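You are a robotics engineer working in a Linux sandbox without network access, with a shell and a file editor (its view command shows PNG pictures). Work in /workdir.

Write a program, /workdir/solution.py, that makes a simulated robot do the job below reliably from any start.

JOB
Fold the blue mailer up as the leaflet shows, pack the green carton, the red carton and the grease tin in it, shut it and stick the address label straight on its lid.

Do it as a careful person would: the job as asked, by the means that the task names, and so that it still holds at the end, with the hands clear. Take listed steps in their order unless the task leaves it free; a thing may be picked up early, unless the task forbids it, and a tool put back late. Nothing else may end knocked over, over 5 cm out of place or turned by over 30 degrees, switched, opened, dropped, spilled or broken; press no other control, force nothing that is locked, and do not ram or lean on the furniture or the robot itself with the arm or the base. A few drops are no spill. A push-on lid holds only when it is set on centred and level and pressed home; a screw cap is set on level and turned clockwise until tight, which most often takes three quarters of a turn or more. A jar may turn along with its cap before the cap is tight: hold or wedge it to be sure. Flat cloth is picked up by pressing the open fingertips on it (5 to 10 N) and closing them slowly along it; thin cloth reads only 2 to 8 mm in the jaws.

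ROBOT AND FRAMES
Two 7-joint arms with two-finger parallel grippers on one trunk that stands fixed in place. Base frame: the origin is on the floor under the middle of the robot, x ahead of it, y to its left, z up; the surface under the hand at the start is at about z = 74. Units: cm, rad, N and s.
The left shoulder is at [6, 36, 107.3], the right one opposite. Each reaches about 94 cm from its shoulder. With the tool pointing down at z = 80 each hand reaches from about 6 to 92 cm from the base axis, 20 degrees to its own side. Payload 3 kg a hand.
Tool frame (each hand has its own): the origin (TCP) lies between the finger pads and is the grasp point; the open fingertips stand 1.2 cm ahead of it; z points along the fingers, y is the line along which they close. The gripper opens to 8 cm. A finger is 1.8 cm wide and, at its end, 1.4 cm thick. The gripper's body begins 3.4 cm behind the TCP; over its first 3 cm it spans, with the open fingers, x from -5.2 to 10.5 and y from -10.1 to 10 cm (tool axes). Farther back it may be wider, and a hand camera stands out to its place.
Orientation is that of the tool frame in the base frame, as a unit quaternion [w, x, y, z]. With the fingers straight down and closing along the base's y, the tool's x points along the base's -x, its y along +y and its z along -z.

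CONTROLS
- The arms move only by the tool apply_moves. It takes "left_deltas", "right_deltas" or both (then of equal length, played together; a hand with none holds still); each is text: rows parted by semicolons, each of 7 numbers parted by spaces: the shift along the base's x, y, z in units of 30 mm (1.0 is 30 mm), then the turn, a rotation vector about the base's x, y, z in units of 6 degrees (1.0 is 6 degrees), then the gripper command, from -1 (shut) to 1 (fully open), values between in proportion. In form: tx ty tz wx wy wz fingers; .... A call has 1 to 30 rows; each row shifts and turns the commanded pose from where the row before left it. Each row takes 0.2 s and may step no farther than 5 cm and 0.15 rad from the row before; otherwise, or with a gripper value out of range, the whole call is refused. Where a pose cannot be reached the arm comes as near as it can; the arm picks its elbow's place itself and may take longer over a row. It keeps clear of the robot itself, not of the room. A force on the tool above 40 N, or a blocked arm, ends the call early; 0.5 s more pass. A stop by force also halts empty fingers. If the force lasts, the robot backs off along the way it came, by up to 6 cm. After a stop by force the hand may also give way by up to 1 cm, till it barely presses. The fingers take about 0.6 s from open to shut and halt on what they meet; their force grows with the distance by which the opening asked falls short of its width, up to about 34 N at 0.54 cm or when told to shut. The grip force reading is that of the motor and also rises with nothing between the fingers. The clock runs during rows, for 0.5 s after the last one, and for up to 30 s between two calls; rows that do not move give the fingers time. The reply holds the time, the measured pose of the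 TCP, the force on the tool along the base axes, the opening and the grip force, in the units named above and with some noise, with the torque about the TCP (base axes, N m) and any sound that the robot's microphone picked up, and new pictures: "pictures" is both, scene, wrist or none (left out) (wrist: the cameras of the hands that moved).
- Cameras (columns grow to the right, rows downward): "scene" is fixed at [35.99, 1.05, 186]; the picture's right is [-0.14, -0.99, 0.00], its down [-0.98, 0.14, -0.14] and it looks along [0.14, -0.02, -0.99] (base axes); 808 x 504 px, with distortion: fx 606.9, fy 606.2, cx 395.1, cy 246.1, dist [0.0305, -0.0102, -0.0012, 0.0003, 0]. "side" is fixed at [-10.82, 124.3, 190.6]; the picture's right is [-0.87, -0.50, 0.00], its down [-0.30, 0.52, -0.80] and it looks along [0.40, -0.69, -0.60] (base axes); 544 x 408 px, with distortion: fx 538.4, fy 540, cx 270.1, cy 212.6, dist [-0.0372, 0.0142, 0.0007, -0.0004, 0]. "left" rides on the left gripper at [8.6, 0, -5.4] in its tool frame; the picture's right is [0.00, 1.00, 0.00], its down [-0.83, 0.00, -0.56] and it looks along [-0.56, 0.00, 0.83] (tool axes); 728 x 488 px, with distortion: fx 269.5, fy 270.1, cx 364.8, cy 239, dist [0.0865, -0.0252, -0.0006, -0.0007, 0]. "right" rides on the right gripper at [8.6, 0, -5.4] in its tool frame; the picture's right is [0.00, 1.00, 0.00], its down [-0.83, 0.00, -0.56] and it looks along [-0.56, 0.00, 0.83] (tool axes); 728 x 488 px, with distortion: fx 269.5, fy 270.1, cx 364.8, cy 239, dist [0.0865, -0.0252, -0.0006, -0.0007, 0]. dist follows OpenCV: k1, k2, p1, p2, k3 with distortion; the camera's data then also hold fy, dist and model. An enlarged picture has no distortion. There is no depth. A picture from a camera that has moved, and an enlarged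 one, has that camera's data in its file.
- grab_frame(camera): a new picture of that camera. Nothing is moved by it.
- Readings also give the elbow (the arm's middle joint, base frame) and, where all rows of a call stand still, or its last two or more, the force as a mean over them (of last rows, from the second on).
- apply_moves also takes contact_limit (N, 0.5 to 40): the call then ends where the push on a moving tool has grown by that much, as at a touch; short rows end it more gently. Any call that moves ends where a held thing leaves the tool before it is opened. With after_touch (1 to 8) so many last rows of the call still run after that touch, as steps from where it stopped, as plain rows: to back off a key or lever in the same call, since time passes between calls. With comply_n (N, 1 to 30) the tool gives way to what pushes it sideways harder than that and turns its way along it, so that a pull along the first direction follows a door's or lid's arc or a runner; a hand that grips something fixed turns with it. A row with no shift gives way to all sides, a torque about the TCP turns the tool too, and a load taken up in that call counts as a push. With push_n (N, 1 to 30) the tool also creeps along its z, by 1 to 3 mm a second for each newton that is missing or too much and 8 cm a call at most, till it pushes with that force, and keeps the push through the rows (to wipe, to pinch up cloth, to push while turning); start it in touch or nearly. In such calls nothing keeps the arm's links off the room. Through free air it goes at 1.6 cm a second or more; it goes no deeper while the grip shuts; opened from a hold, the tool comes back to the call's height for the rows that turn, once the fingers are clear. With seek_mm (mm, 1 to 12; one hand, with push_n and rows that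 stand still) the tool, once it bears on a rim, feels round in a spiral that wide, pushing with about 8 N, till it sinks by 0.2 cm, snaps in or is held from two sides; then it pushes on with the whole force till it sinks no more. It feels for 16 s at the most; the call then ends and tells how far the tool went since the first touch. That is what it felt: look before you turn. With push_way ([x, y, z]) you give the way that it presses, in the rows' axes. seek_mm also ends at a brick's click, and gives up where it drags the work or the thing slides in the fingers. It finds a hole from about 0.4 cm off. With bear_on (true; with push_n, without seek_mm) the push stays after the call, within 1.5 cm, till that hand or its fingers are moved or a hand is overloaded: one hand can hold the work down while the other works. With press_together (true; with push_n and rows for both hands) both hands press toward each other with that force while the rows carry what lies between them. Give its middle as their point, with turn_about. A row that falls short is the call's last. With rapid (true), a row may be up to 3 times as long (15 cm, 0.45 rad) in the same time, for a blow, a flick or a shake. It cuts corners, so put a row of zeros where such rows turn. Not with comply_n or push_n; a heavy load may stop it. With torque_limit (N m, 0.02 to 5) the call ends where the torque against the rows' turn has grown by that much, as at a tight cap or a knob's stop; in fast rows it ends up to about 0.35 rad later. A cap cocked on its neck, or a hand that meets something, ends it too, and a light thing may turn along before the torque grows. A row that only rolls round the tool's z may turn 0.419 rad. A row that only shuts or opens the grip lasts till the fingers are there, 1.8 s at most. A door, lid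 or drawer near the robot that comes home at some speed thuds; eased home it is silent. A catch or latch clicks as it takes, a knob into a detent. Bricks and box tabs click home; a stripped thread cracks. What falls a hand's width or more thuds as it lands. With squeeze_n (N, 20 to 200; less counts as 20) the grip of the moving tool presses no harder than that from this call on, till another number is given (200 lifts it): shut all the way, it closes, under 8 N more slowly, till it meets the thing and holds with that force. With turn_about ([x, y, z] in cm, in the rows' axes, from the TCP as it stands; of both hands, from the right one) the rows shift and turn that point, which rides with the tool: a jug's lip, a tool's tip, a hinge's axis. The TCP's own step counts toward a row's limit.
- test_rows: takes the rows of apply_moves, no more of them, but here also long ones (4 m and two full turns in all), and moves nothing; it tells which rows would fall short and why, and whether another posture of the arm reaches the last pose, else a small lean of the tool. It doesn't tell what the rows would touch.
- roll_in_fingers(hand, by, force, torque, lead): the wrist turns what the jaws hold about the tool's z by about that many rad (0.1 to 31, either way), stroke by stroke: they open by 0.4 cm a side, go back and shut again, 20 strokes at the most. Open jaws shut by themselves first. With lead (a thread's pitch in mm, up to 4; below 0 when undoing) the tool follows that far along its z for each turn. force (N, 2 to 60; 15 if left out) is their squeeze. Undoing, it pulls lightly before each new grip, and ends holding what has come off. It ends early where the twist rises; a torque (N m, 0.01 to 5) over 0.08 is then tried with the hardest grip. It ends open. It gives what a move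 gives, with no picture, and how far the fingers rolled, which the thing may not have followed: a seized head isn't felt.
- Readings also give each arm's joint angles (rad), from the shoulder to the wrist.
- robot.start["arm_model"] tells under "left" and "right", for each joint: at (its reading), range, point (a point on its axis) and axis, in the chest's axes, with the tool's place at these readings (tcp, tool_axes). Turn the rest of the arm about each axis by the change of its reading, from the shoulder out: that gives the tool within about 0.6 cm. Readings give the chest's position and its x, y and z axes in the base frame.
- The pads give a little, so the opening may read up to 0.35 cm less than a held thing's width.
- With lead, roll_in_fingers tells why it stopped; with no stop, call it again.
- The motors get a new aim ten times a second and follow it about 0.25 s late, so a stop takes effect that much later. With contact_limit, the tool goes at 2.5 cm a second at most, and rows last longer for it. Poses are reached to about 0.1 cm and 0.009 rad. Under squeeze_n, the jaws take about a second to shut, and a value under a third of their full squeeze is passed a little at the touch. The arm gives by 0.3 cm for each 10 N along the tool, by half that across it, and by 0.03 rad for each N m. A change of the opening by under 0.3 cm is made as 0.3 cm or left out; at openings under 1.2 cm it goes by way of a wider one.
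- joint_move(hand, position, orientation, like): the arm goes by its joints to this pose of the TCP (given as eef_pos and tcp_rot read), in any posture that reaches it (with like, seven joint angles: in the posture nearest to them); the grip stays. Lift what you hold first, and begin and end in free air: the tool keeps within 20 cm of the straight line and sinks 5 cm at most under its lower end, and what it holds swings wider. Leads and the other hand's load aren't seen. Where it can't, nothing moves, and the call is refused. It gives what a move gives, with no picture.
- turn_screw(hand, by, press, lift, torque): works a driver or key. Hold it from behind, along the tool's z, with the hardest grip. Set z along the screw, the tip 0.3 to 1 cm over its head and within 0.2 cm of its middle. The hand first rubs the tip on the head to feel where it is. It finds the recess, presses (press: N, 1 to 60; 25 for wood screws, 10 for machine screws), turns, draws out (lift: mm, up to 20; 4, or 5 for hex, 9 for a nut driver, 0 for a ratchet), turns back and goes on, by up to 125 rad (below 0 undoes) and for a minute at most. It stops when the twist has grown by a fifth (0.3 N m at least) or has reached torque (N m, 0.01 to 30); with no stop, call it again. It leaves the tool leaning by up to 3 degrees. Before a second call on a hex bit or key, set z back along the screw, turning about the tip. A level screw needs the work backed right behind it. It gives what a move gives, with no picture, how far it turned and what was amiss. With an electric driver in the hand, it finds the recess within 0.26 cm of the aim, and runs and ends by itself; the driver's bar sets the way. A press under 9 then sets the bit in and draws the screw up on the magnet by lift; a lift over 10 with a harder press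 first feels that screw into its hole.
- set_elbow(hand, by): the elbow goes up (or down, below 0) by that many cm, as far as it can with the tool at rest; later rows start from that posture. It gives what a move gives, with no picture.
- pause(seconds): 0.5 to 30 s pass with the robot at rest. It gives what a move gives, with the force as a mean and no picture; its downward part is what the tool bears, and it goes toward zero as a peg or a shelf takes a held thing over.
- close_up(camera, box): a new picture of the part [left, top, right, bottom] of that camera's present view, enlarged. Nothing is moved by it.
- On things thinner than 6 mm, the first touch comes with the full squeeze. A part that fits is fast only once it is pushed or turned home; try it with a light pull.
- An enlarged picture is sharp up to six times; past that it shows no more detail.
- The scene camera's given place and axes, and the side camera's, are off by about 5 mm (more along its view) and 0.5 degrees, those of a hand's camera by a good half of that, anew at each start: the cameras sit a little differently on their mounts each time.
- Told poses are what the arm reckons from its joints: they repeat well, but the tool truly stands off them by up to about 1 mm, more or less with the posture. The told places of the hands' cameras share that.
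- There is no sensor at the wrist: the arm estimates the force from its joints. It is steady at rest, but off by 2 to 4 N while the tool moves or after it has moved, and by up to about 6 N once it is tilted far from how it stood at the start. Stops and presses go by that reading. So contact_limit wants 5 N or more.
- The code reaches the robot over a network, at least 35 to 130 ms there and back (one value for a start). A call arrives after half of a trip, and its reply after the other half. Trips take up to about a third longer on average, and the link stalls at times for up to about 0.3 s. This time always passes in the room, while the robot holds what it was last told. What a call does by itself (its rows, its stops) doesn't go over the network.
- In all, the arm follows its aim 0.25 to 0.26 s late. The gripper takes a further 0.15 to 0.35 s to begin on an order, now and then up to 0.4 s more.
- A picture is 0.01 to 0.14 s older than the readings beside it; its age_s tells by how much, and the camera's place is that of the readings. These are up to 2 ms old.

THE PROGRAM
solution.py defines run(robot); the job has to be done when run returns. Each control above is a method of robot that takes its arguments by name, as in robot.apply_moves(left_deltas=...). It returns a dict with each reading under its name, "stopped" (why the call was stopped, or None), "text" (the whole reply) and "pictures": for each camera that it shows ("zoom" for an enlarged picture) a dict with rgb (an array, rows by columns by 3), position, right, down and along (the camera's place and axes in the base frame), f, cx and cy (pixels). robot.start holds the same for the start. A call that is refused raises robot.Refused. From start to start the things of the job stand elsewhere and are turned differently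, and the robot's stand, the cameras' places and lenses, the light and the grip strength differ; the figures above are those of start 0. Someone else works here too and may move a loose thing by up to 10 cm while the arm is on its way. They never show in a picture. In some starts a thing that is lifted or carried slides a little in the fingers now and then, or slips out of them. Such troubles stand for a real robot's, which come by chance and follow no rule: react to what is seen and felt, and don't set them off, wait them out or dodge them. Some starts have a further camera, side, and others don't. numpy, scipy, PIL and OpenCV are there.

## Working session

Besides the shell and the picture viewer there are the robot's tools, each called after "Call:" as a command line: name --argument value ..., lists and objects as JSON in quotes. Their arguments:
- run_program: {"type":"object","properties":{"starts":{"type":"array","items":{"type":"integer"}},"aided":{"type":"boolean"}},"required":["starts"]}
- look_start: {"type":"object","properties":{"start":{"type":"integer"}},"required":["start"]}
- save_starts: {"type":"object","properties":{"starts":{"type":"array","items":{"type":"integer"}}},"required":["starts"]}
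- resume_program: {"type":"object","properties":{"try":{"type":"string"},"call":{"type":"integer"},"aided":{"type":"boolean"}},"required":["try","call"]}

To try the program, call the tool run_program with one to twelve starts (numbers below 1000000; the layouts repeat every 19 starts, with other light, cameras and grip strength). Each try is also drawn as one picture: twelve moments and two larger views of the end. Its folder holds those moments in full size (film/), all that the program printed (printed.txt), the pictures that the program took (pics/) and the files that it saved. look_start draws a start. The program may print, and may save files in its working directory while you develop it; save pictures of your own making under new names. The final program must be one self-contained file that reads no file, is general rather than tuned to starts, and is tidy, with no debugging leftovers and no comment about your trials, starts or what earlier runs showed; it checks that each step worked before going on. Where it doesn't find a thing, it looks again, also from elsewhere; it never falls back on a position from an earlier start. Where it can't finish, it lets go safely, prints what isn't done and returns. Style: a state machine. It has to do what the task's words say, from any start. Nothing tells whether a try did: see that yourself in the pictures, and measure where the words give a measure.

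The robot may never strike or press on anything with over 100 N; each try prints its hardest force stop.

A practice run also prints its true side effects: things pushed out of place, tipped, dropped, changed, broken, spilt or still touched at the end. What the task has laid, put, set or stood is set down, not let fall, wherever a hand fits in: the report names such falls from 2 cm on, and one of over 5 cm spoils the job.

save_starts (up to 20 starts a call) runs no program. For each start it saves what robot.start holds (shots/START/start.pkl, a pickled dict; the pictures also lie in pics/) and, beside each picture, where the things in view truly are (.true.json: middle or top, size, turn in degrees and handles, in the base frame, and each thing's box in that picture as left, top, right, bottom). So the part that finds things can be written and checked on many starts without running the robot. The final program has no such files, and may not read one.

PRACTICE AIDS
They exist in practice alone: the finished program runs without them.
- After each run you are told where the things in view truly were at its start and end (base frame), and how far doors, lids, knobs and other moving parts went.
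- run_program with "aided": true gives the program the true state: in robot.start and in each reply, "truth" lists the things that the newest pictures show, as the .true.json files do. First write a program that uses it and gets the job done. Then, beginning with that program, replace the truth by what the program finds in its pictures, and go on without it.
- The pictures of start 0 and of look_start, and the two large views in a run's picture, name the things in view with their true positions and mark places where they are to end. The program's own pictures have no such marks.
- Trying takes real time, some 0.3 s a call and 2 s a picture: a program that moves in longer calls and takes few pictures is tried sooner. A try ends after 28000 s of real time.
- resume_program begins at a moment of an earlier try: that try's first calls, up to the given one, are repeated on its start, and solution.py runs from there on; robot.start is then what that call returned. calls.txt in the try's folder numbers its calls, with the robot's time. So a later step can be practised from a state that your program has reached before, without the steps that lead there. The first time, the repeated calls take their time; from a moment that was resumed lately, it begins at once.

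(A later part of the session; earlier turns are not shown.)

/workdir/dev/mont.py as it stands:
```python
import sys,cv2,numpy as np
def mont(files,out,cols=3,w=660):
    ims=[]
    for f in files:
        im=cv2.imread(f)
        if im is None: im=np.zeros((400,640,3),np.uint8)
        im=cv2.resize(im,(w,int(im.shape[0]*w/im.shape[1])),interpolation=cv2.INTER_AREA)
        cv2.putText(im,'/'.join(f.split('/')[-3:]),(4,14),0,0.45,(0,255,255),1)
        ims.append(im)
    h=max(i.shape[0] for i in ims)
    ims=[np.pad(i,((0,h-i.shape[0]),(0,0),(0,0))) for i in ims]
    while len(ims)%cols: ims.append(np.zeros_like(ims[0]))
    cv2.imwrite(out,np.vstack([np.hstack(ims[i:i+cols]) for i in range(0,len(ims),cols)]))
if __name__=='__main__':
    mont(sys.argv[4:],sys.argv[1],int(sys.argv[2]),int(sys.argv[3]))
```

View /workdir/v/m1.png

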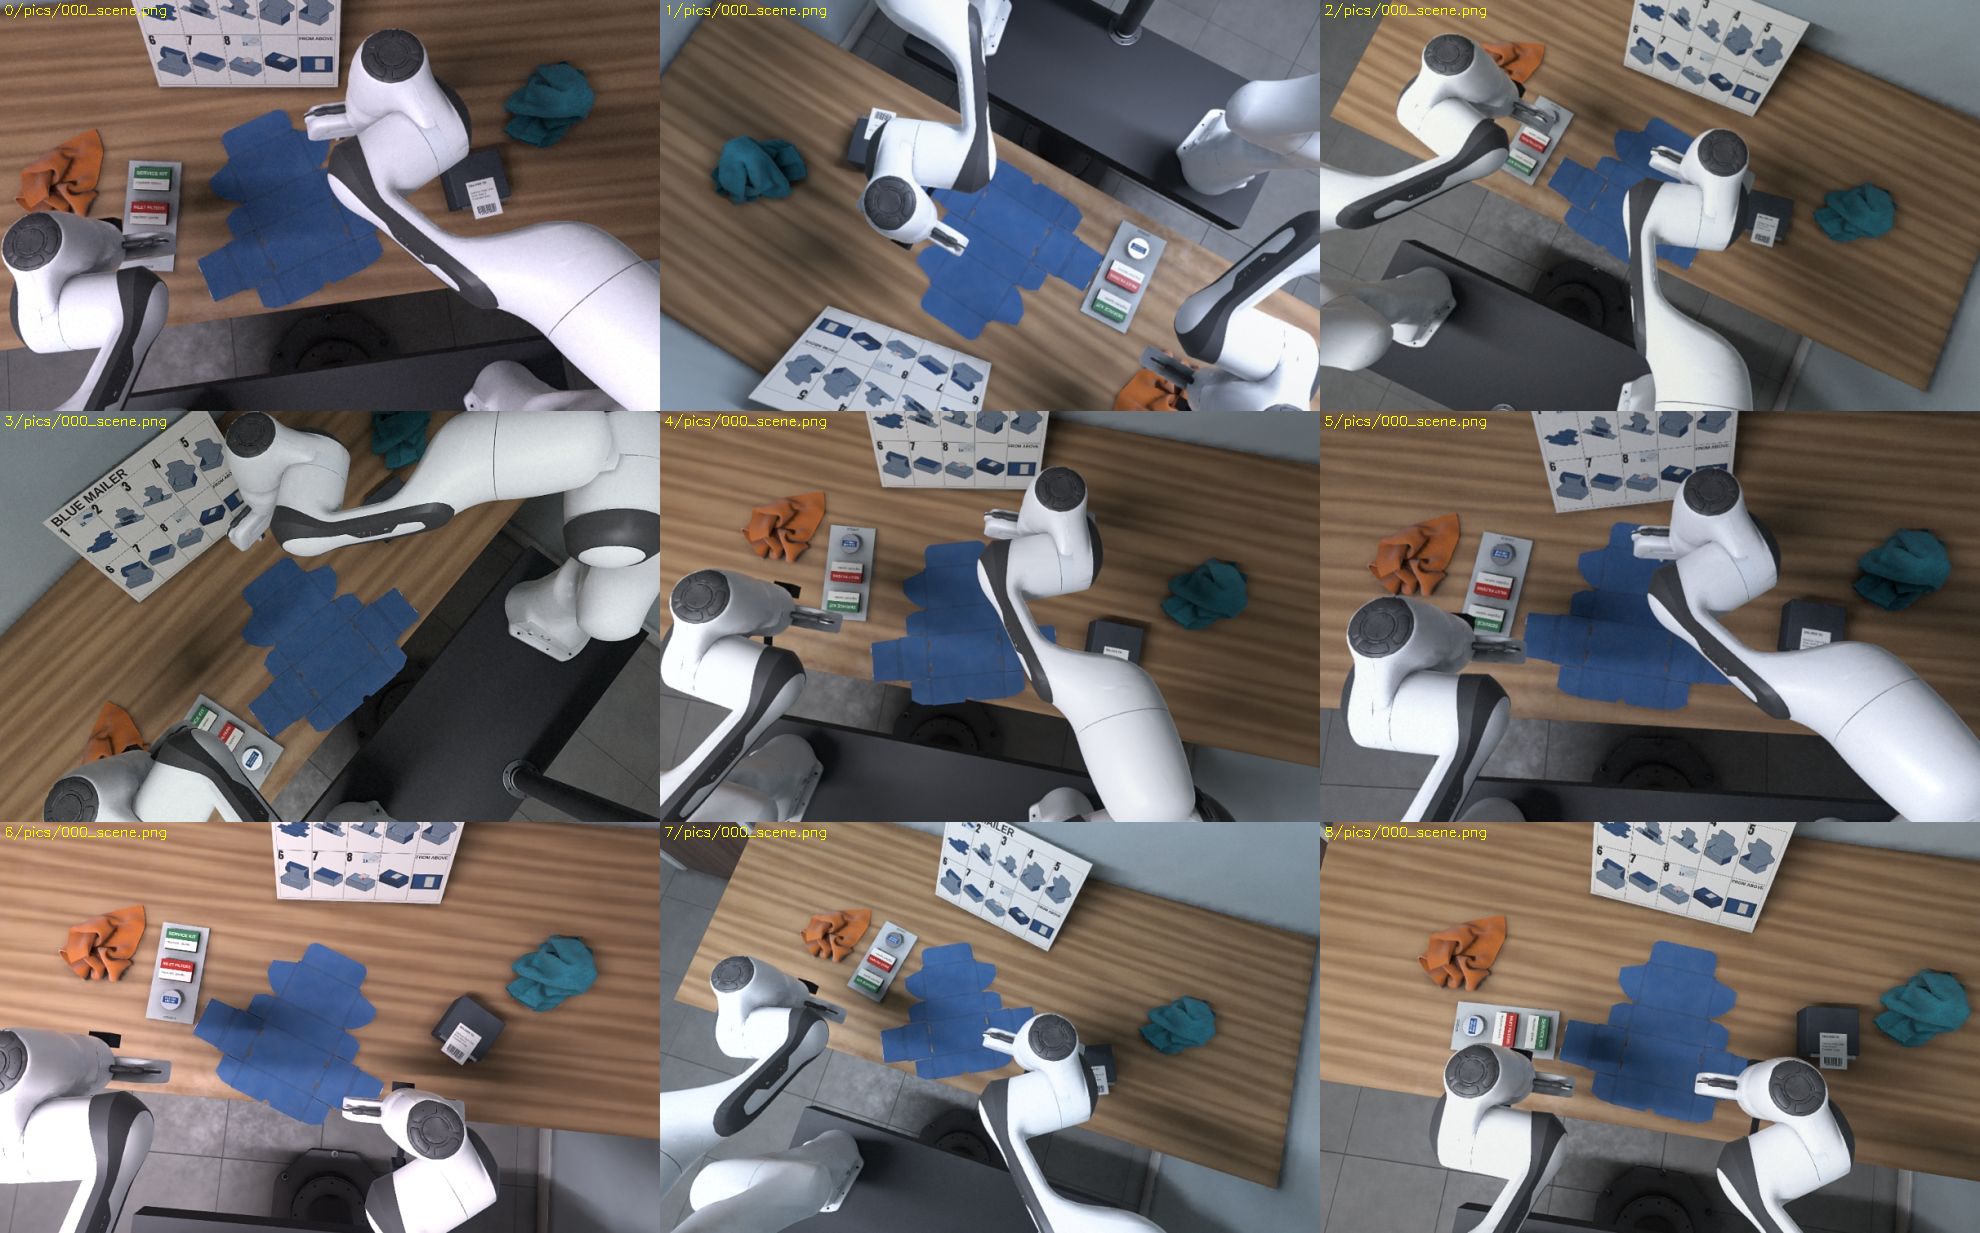

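View /workdir/v/m2.png

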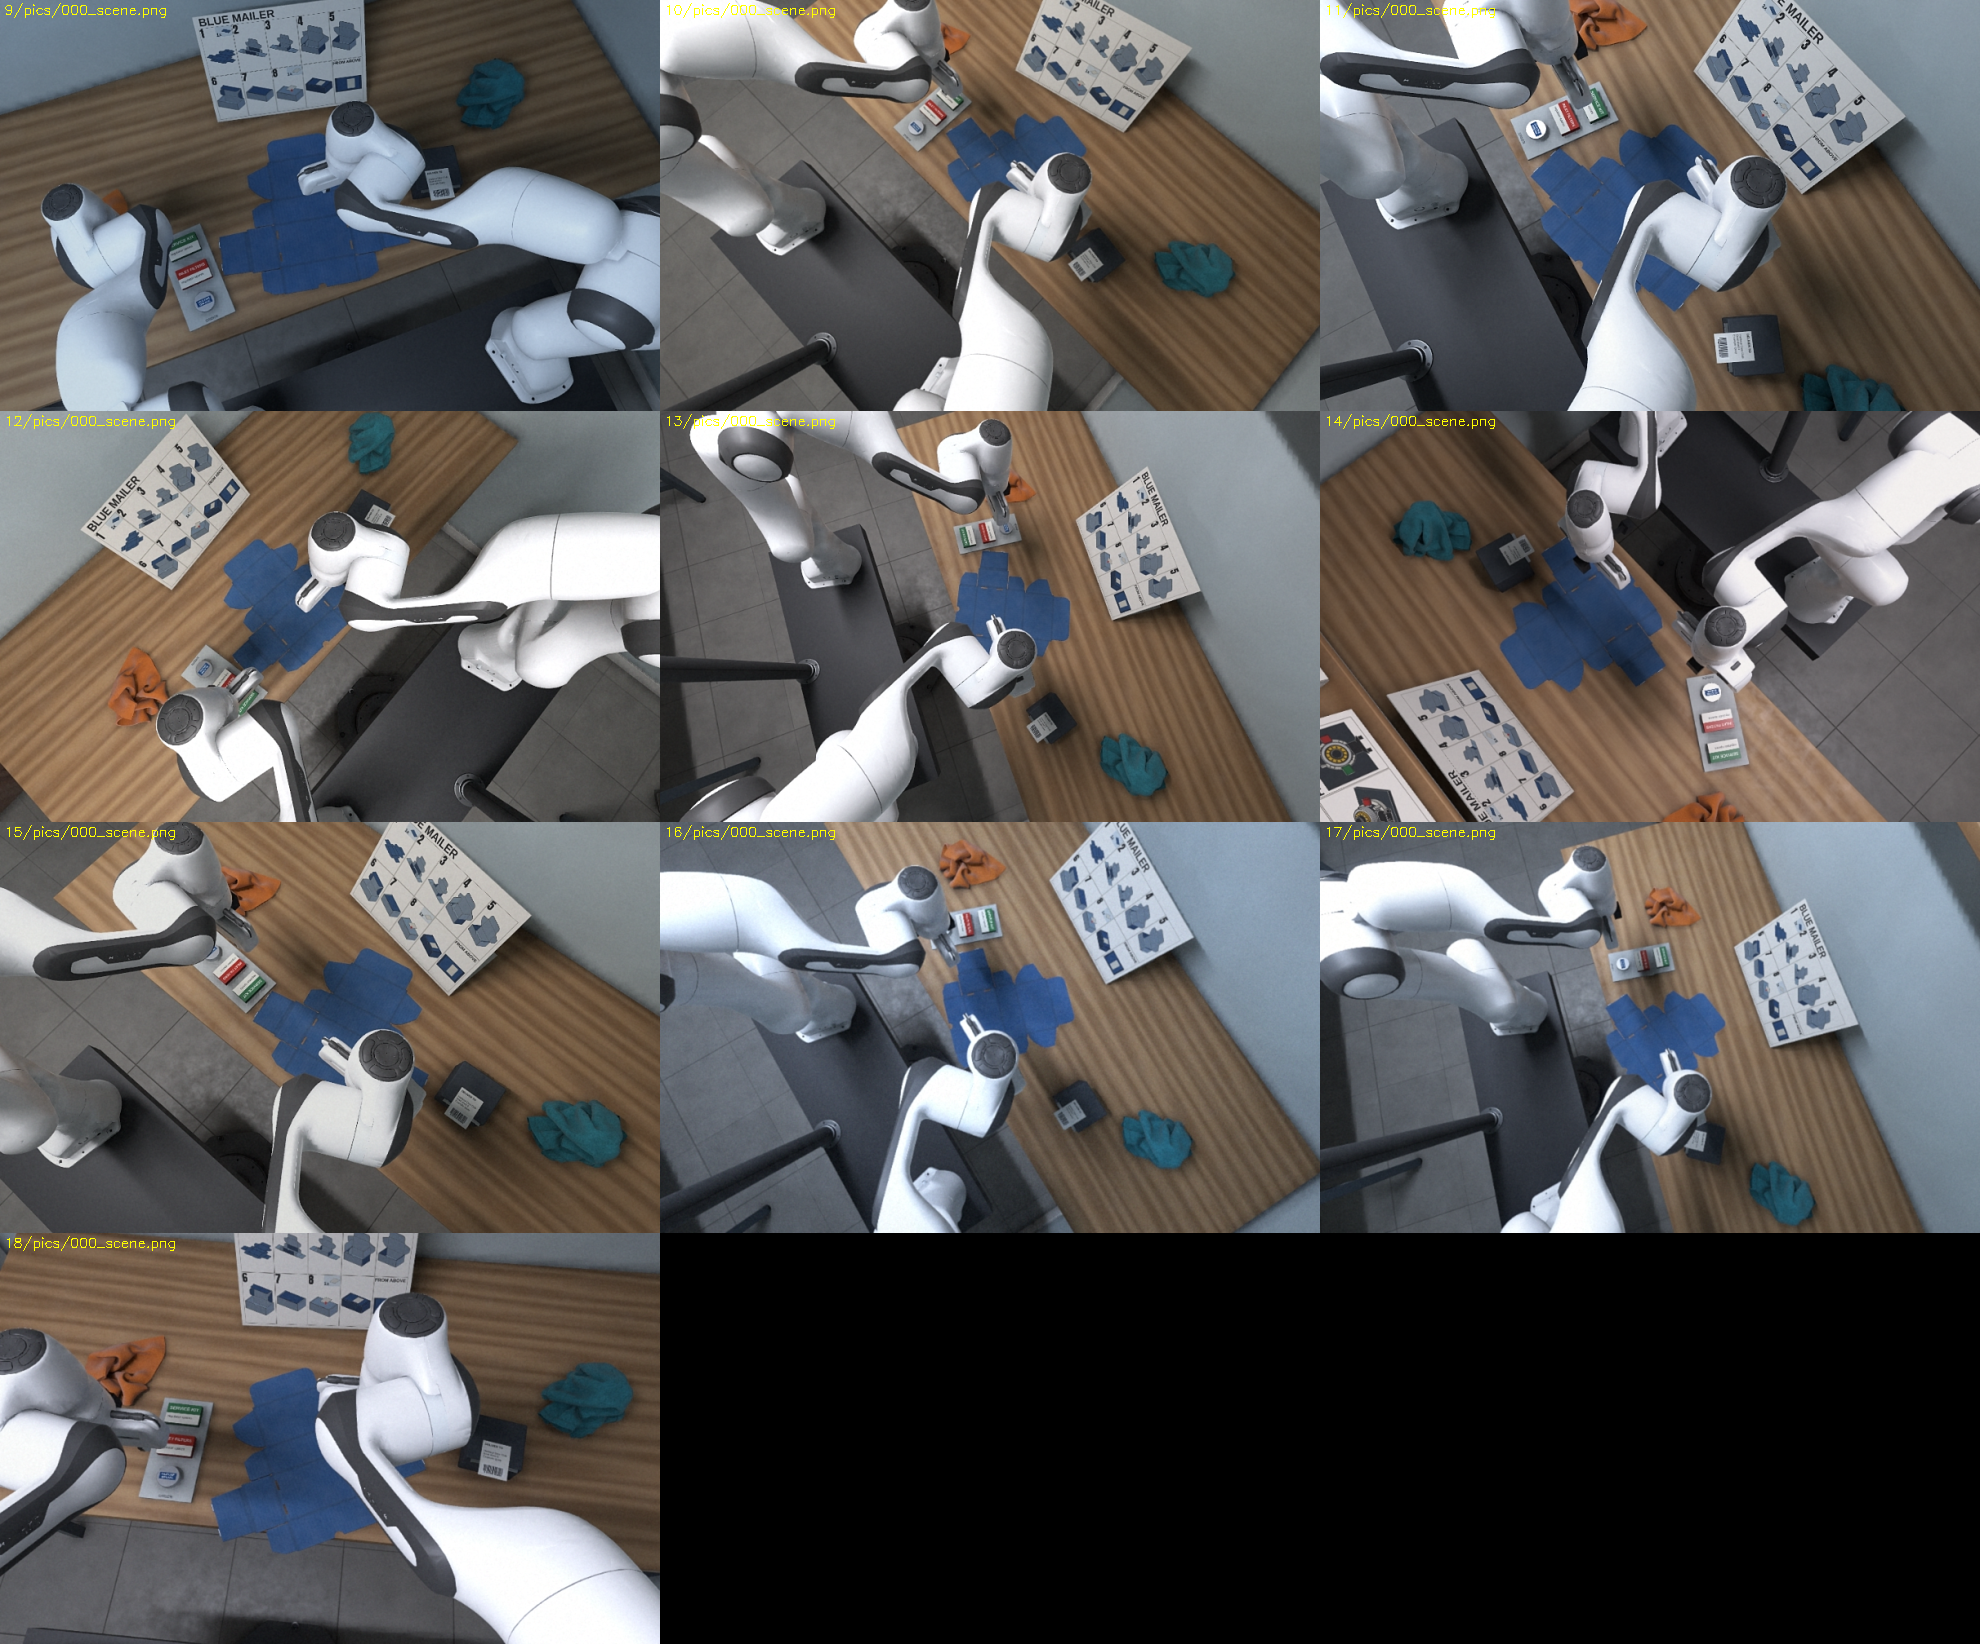

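```bash
cd /workdir; cat > solution.py <<'E'
import numpy as np, json, cv2
from scipy.spatial.transform import Rotation as Rot
def save(name,p):
    cv2.imwrite(name+'.png',p['rgb'][:,:,::-1])
    json.dump({k:(v.tolist() if hasattr(v,'tolist') else v) for k,v in p.items() if k!='rgb'},open(name+'.json','w'))
def q2R(q): return Rot.from_quat([q[1],q[2],q[3],q[0]])
def rows(p0,R0,p1,R1,g,n=None):
    d=np.array(p1)-np.array(p0); w=(R1*R0.inv()).as_rotvec()
    n=n or int(max(1,np.ceil(np.linalg.norm(d)/3),np.ceil(np.linalg.norm(w)/0.12)))
    r=list(d/n/3)+list(np.degrees(w)/n/6)+[g]
    return ';'.join([' '.join('%.4f'%x for x in r)]*n)
def run(robot):
    s=robot.start
    print([a for a in dir(robot) if not a.startswith('_')])
    def go(h,p,R=None,g=1):
        nonlocal s
        R0=q2R(s[h+'_tcp_rot'])
        s=robot.apply_moves(**{h+'_deltas':rows(s[h+'_eef_pos'],R0,p,R if R is not None else R0,g)})
        print(s['text'])
    D=Rot.from_matrix(np.array([[-1,0,0],[0,1,0],[0,0,-1.]]))
    go('left',[35,55,105])
    go('right',[35,-55,105])
    r=robot.grab_frame(camera='scene'); print(r['text']); print(r.get('truth'))
    save('a_scene',r['pictures']['scene'])
    r=robot.close_up(camera='scene',box=[220,110,500,400]); save('a_zoom',r['pictures']['zoom'])
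    print(r['text'])
    go('right',[66,8,104],Rot.from_rotvec([0,-0.3,0])*D)
    r=robot.grab_frame(camera='right'); save('b_right',r['pictures']['right'])
    for i,b in enumerate([[180,150,560,430],[180,150,380,300],[340,150,560,300],[180,260,380,430],[340,260,560,430]]):
        r=robot.close_up(camera='right',box=b); save('b_zoom%d'%i,r['pictures']['zoom'])
    go('right',[45,5,100],Rot.from_rotvec([0,0.4,0])*D)
    r=robot.grab_frame(camera='right'); save('c_right',r['pictures']['right'])
    print(json.dumps(r.get('truth')))
    go('right',[40,-37,92],D)
    r=robot.grab_frame(camera='right'); save('d_right',r['pictures']['right'])
    print(json.dumps(r.get('truth')))
E
```

```text
(no output)
```

Call:
run_program --starts '[0]' --aided true

```text
start 0: the program ran to its end; ended at 19 s after 15 calls; force stops 0; side effects: none; picture: runs/002_start0/film.png
truly, at the start (base frame, cm): blue mailer middle [46.0, 2.7, 74.1], turned -73.0 degrees; green carton middle [63.1, 35.1, 75.6], turned -100.0 degrees; blue mailer inside top [46.3, 2.9, 74.3], turned -73.0 degrees; red carton middle [55.4, 36.4, 75.6], turned -100.0 degrees; grease tin middle [47.9, 37.7, 75.6], turned -100.0 degrees; address label middle [48.1, -36.6, 81.5], turned -85.0 degrees; order board middle [55.2, 36.4, 74.4], turned -100.0 degrees; blue mailer left inner wall middle [39.8, 22.6, 74.1], turned to 0.0 degrees (shut 90.0, open 0.0); blue mailer left wall top middle [40.9, 19.0, 74.1], turned to 0.0 degrees (shut 90.0, open 0.0); blue mailer left back ear middle [50.9, 16.9, 74.1], turned to 0.0 degrees (shut 90.0, open 0.0); blue mailer left outer wall middle [42.0, 15.4, 74.1], turned to -0.0 degrees (shut 90.0, open 0.0); blue mailer left lid wing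 middle [59.8, 18.9, 74.1], turned to 0.0 degrees (shut 90.0, open 0.0); blue mailer right back ear middle [58.1, -6.1, 74.1], turned to 0.0 degrees (shut 90.0, open 0.0); blue mailer right wall top middle [51.0, -13.6, 74.1], turned to 0.0 degrees (shut 90.0, open 0.0); blue mailer right outer wall middle [49.9, -10.0, 74.1], turned to -0.0 degrees (shut 90.0, open 0.0); blue mailer right inner wall middle [52.2, -17.1, 74.1], turned to 0.0 degrees (shut 90.0, open 0.0)
truly, at the end (base frame, cm): blue mailer middle [46.0, 2.7, 74.1], turned -73.0 degrees; green carton middle [63.1, 35.1, 75.6], turned -100.0 degrees; blue mailer inside top [46.3, 2.9, 74.3], turned -73.0 degrees; red carton middle [55.4, 36.4, 75.6], turned -100.0 degrees; grease tin middle [47.9, 37.7, 75.6], turned -100.0 degrees; address label middle [48.1, -36.6, 81.5], turned -85.0 degrees; label feeder middle [52.4, -36.2, 77.7], turned -85.0 degrees; blue mailer right inner wall middle [52.2, -17.1, 74.1], turned to 0.0 degrees (shut 90.0, open 0.0); blue mailer right front ear middle [41.0, -11.4, 74.1], turned to -0.0 degrees (shut 90.0, open 0.0); blue mailer right wall top middle [51.0, -13.6, 74.1], turned to 0.0 degrees (shut 90.0, open 0.0); blue mailer right outer wall middle [49.9, -10.0, 74.1], turned to -0.0 degrees (shut 90.0, open 0.0); teal swim shirt middle [68.7, -57.9, 77.2], its own corners (two of the hem, then the upper outer ends) [[76.6, -57.5, 74.1], [69.4, -58.3, 74.1], [63.8, -48.1, 74.1], [74.2, -65.6, 74.1]], the middle of its top edge [60.3, -55.7, 74.5], 21% lying open; blue mailer right back ear middle [58.1, -6.1, 74.1], turned to 0.0 degrees (shut 90.0, open 0.0); order board middle [55.2, 36.4, 74.4], turned -100.0 degrees; blue mailer front wall middle [37.3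, 0.0, 74.1], turned to 0.0 degrees (shut 90.0, open 0.0); orange towel middle [64.8, 56.0, 75.9], its own corners [[61.8, 51.2, 74.3], [56.2, 59.6, 74.3], [59.7, 60.9, 78.0], [77.1, 47.5, 74.3]], 36% lying open
truly, parts that move: blue mailer left inner wall turns from 90 (shut) to 0 (open) degrees: 0 at the start, 0 to 0 on the way, 0 at the end; blue mailer left wall top turns from 90 (shut) to 0 (open) degrees: 0 at the start, 0 to 0 on the way, 0 at the end; blue mailer left back ear turns from 90 (shut) to 0 (open) degrees: 0 at the start, 0 to 0 on the way, 0 at the end; blue mailer left outer wall turns from 90 (shut) to 0 (open) degrees: -0 at the start, -0 to -0 on the way, -0 at the end; blue mailer left lid wing turns from 90 (shut) to 0 (open) degrees: 0 at the start, 0 to 0 on the way, 0 at the end; blue mailer right back ear turns from 90 (shut) to 0 (open) degrees: 0 at the start, 0 to 0 on the way, 0 at the end; blue mailer right wall top turns from 90 (shut) to 0 (open) degrees: 0 at the start, 0 to 0 on the way, 0 at the end; blue mailer right outer wall turns from 90 (shut) to 0 (open) degrees: -0 at the start, -0 to -0 on the way, -0 at the end
6], "yaw": -73.0}, {"name": "red carton", "centre": [55.4, 36.4, 75.6], "size": [8.0, 5.0, 1.6], "yaw": -100.0, "tilt": 0, "foot_top_z": [74.8, 76.4]}, {"name": "grease tin", "centre": [47.9, 37.7, 75.6], "size": [5.0, 5.0, 1.6], "yaw": -100.0, "tilt": 0, "foot_top_z": [74.8, 76.4]}, {"name": "address label", "centre": [48.1, -36.6, 81.5], "size": [6.0, 8.0, 0.0], "yaw": -85.0, "tilt": 0, "foot_top_z": [81.4, 81.6]}, {"name": "label feeder", "centre": [52.4, -36.2, 77.7], "size": [12.0, 11.8, 7.5], "yaw": -85.0, "tilt": 0, "foot_top_z": [74.0, 81.5]}, {"name": "blue mailer right inner wall", "centre": [52.2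, -17.1, 74.1], "handles": [[52.9, -19.6, 74.1]], "moves": "turns", "axis": [-0.95, -0.3, 0.0], "pivot": [51.1, -13.9, 74.1], "now": 0.0, "shut_open": [90.0, 0.0]}, {"name": "blue mailer right front ear", "centre": [41.0, -11.4, 74.1], "handles": [[41.9, -13.1, 74.1]], "moves": "turns", "axis": [-0.95, -0.3, 0.0], "pivot": [40.0, -9.1, 74.1], "now": -0.0, "shut_open": [90.0, 0.0]}, {"name": "blue mailer right wall top", "centre": [51.0, -13.6, 74.1], "moves": "turns", "axis": [-0.95, -0.3, 0.0], "pivot": [50.9, -13.2, 74.1], "now": 0.0, "shut_open": [90.0, 0.0]}, {"name": "blue mailer right outer wall", "centre": [49.9, -10.0, 74.1], "moves": "turns", "axis": [-0.95, -0.3, 0.0], "pivot": [48.9, -6.6, 74.1], "now": -0.0, "shut_open": [90.0, 0.0]}, {"name": "teal swim shirt", "centre": [68.7, -57.9, 77.2], "corners": [[58.8, -53.5, 74.2], [75.8, -67.9, 74.4], [78.8, -63.0, 74.4], [64.0, -46.2, 74.8]], "top_z": 85.1, "own_corners": [[76.6, -57.5, 74.1], [69.4, -58.3, 74.1], [63.8, -48.1, 74.1], [74.2, -65.6, 74.1]], "lies_open": 0.21, "neck": [60.3, -55.7, 74.5]}, {"name": "blue mailer right back ear", "centre": [58.1, -6.1, 74.1], "handles": [[58.3, -8.0, 74.1]], "moves": "turns", "axis": [-0.95, -0.3, 0.0], "pivot": [57.5, -3.6, 74.1], "now": 0.0, "shut_open": [90.0, 0.0]}, {"name": "order board", "centre": [55.2, 36.4, 74.4], "size": [12.0, 25.0, 0.8], "yaw": -100.0, "tilt": 0, "foot_top_z": [74.0, 74.8]}, {"name": "blue mailer front wall", "centre": [37.3, 0.0, 74.1], "moves": "turns", "axis": [-0.3, 0.95, 0.0], "pivot": [40.6, 1.1, 74.1], "now": 0.0, "shut_open": [90.0, 0.0]}, {"name": "orange towel", "centre": [64.8, 56.0, 75.9], "corners": [[56.2, 59.6, 74.3], [72.0, 46.3, 74.4], [77.1, 47.5, 74.3], [62.3, 65.4, 76.1]], "top_z": 79.5, "own_corners": [[61.8, 51.2, 74.3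], [56.2, 59.6, 74.3], [59.7, 60.9, 78.0], [77.1, 47.5, 74.3]], "lies_open": 0.36}]
```

```bash
cd /workdir; ls -R runs/002_start0 | head -80; head -c 2500 runs/002_start0/printed.txt; cat runs/002_start0/calls.txt | cut -c1-200
```

```text
runs/002_start0:
a_scene.json
a_scene.png
a_zoom.json
a_zoom.png
b_right.json
b_right.png
b_zoom0.json
b_zoom0.png
b_zoom1.json
b_zoom1.png
b_zoom2.json
b_zoom2.png
b_zoom3.json
b_zoom3.png
b_zoom4.json
b_zoom4.png
c_right.json
c_right.png
calls.txt
d_right.json
d_right.png
film
film.png
pics
printed.txt
solution.py

runs/002_start0/film:
00_0s.png
01_0s.png
02_6s.png
03_6s.png
04_6s.png
05_6s.png
06_12s.png
07_12s.png
08_19s.png
09_19s.png
10_19s.png
11_19s.png

runs/002_start0/pics:
000_left.json
000_left.png
000_right.json
000_right.png
000_scene.json
000_scene.png
000_side.json
000_side.png
004_scene.json
004_scene.png
005_zoom.json
005_zoom.png
008_right.json
008_right.png
009_zoom.json
009_zoom.png
010_zoom.json
010_zoom.png
011_zoom.json
011_zoom.png
012_zoom.json
012_zoom.png
013_zoom.json
013_zoom.png
015_right.json
015_right.png
018_right.json
018_right.png
['Refused', 'start']
clock: 2.4
left_eef_pos: [35.0, 55.08, 105.01]
left_tcp_rot: [0.001, 0.0, 1.0, -0.001]
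left_force: [0.7, -1.3, -0.1]
left_torque: [0.12, -0.1, 0.02]
left_opening: 7.99
left_grip_force: 0.0
left_joint angles: [-0.284, -0.635, -0.286, 2.707, -0.19, 1.059, -0.424]
left_elbow: [-6.59, 34.7, 137.4]
right_eef_pos: [59.19, -10.62, 106.78]
right_tcp_rot: [0.0, 0.0, 1.0, 0.001]
right_force: [0.0, -0.4, -0.3]
right_torque: [0.16, -0.1, 0.0]
right_opening: 7.99
right_grip_force: 0.0
right_joint angles: [0.36, 0.127, 0.089, 1.918, -0.01, 1.096, 0.454]
right_elbow: [17.1, -31.0, 137.62]
left joints allow a turn about the tool's z of: [4.014, -3.665]
chest position: [-0.0, 0.0, 107.3]
chest axes: [[1.0, 0.0001, 0.0], [-0.0001, 1.0, 0.0], [0.0, 0.0, 1.0]]
clock: 6.4
left_eef_pos: [35.01, 55.0, 105.0]
left_tcp_rot: [0.0, 0.0, 1.0, 0.0]
left_force: [1.2, 0.0, -0.4]
left_torque: [-0.07, 0.01, 0.02]
left_opening: 7.99
left_grip_force: 0.1
left_joint angles: [-0.286, -0.637, -0.283, 2.707, -0.19, 1.059, -0.421]
left_elbow: [-6.59, 34.7, 137.4]
right_eef_pos: [35.01, -55.02, 105.12]
right_tcp_rot: [0.002, 0.0, 1.0, 0.001]
right_force: [0.3, -0.2, -0.4]
right_torque: [0.21, 0.01, 0.03]
right_opening: 7.99
right_grip_force: 0.2
right_joint angles: [-0.108, -0.679, -0.45, 2.7, -0.311, 1.089, -0.321]
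right_elbow: [-8.39, -38.01, 136.51]
right joints allow a turn about the tool's z of: [3.665, -4.014]
chest position: [-0.0, -0.01, 107.3]
chest axes: [[1.0, -0.0001, 0.0], [0.0001, 1.0, 0.0001], [0.0, -0.0001, 1.0]]
taken
[{'name': 'blue mailer', 'centre': [46.0, 2.7, 74.1], 'size': [19.6, 11.3, 0.3], 'yaw': -73.0, 'tilt': 0, 'foot_top_z': [74.0, 74.3]}, {'name': 'green carton', 'centre': [63.1, 35.1, 75.6], 'size': [8.0, 5.0, 1.6], 'yaw': -100.0, 'tilt': 0, 'foot_top_z': [74.8, 76.4]}, {'name': 'blue mailer inside', 'top': [46.3, 2.9, 74.3], 'size': [15.2, 8.6], 'yaw': -73.0}, {'name': 'red carton', 'centre': [55.4, 36.4, 75.6], 'size': [8.0, 5.0, 1.6], 'yaw': -100.0, 'tilt': 0, 'foot_top_z': [74.8, 76.4]}, {'name': 'grease tin', 'centre': [47.9, 37.7, 75.6], 'size': [5.0, 5.0, 1.6], 'yaw': -100.0, 'tilt': 0, 'foot_top_z': [74.8, 76.4]}, {'name': 'address label', 'centre': [48.1, -36.6, 81.5], 'size': [6.0, 8.0, 0.0], 'yaw': -85.0, 'tilt': 0, 'foot_top_z': [81.4, 81.6]}, {'name': 'label feeder', 'centre': [52.4, -36.2, 77.7], 'size': [12.0, 11.8, 7.5], 'yaw': -85.0, 'tilt': 0, 'foot_top_z': [74.0, 81.5]}, {'name': 'order board', 'centre': [55.2, 36.4, 74.4], 'si1 2.4 s apply_moves
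2 6.4 s apply_moves
3 6.5 s grab_frame
4 6.6 s close_up
5 12.0 s apply_moves
6 12.1 s grab_frame
7 12.2 s close_up
8 12.4 s close_up
9 12.5 s close_up
10 12.6 s close_up
11 12.7 s close_up
12 14.9 s apply_moves
13 15.0 s grab_frame
14 18.6 s apply_moves
15 18.7 s grab_frame
```

View /workdir/runs/002_start0/film.png

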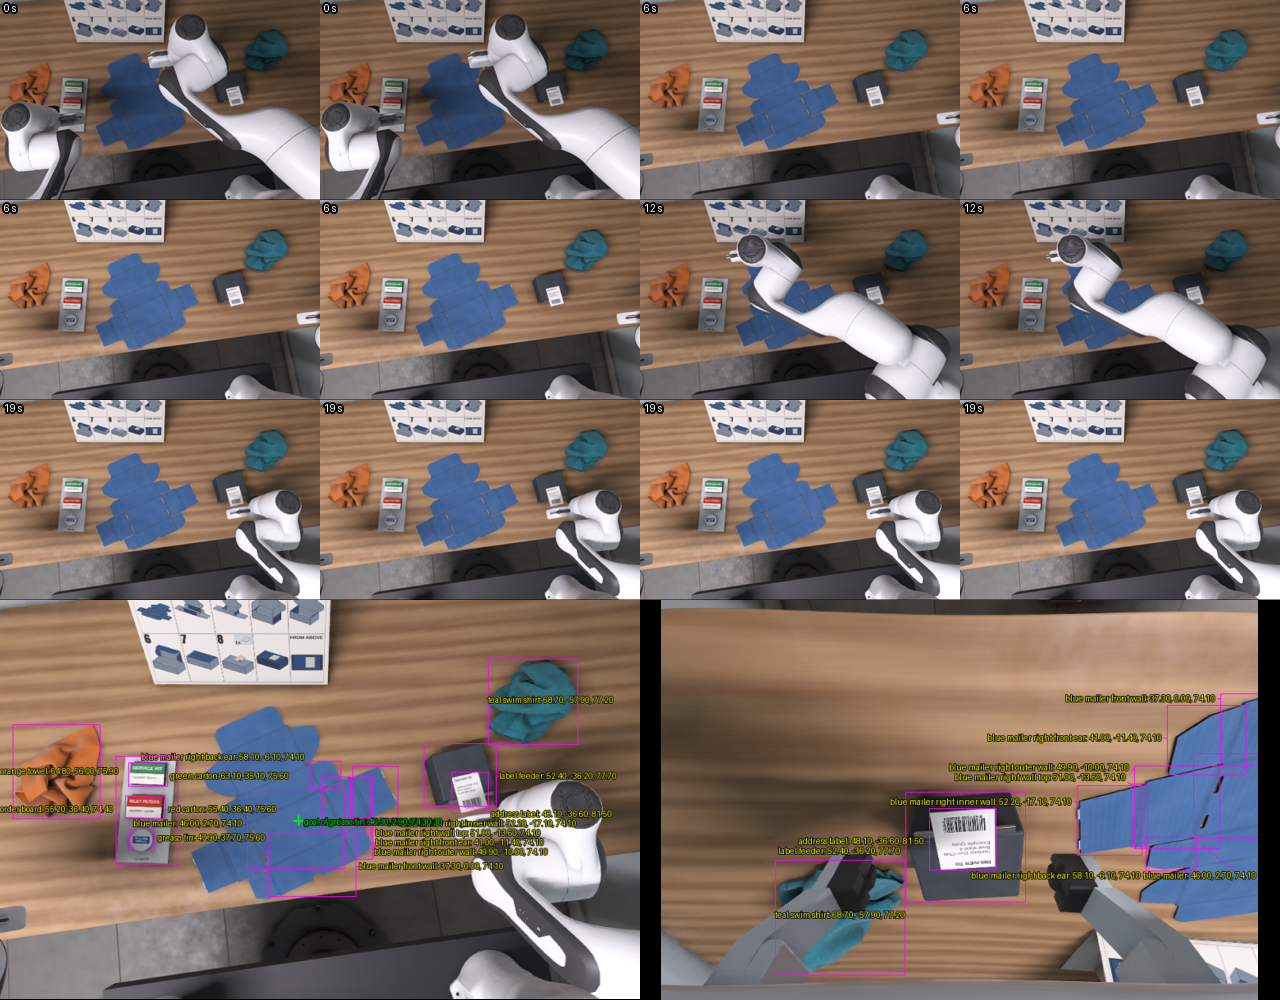

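```bash
cd /workdir; python3 -c "
import cv2
for n in ['b_zoom0','b_zoom1','b_zoom2','b_zoom3','b_zoom4','b_right']:
    im=cv2.imread('runs/002_start0/%s.png'%n); print(im.shape); cv2.imwrite('v/%s.png'%n,im[::-1,::-1])
"; python3 dev/mont.py v/m1.png 2 900 v/b_right.png v/b_zoom0.png v/b_zoom4.png v/b_zoom3.png v/b_zoom2.png v/b_zoom1.png
```

```text
(485, 728, 3)
(485, 728, 3)
(485, 728, 3)
(485, 728, 3)
(485, 728, 3)
(488, 728, 3)
```

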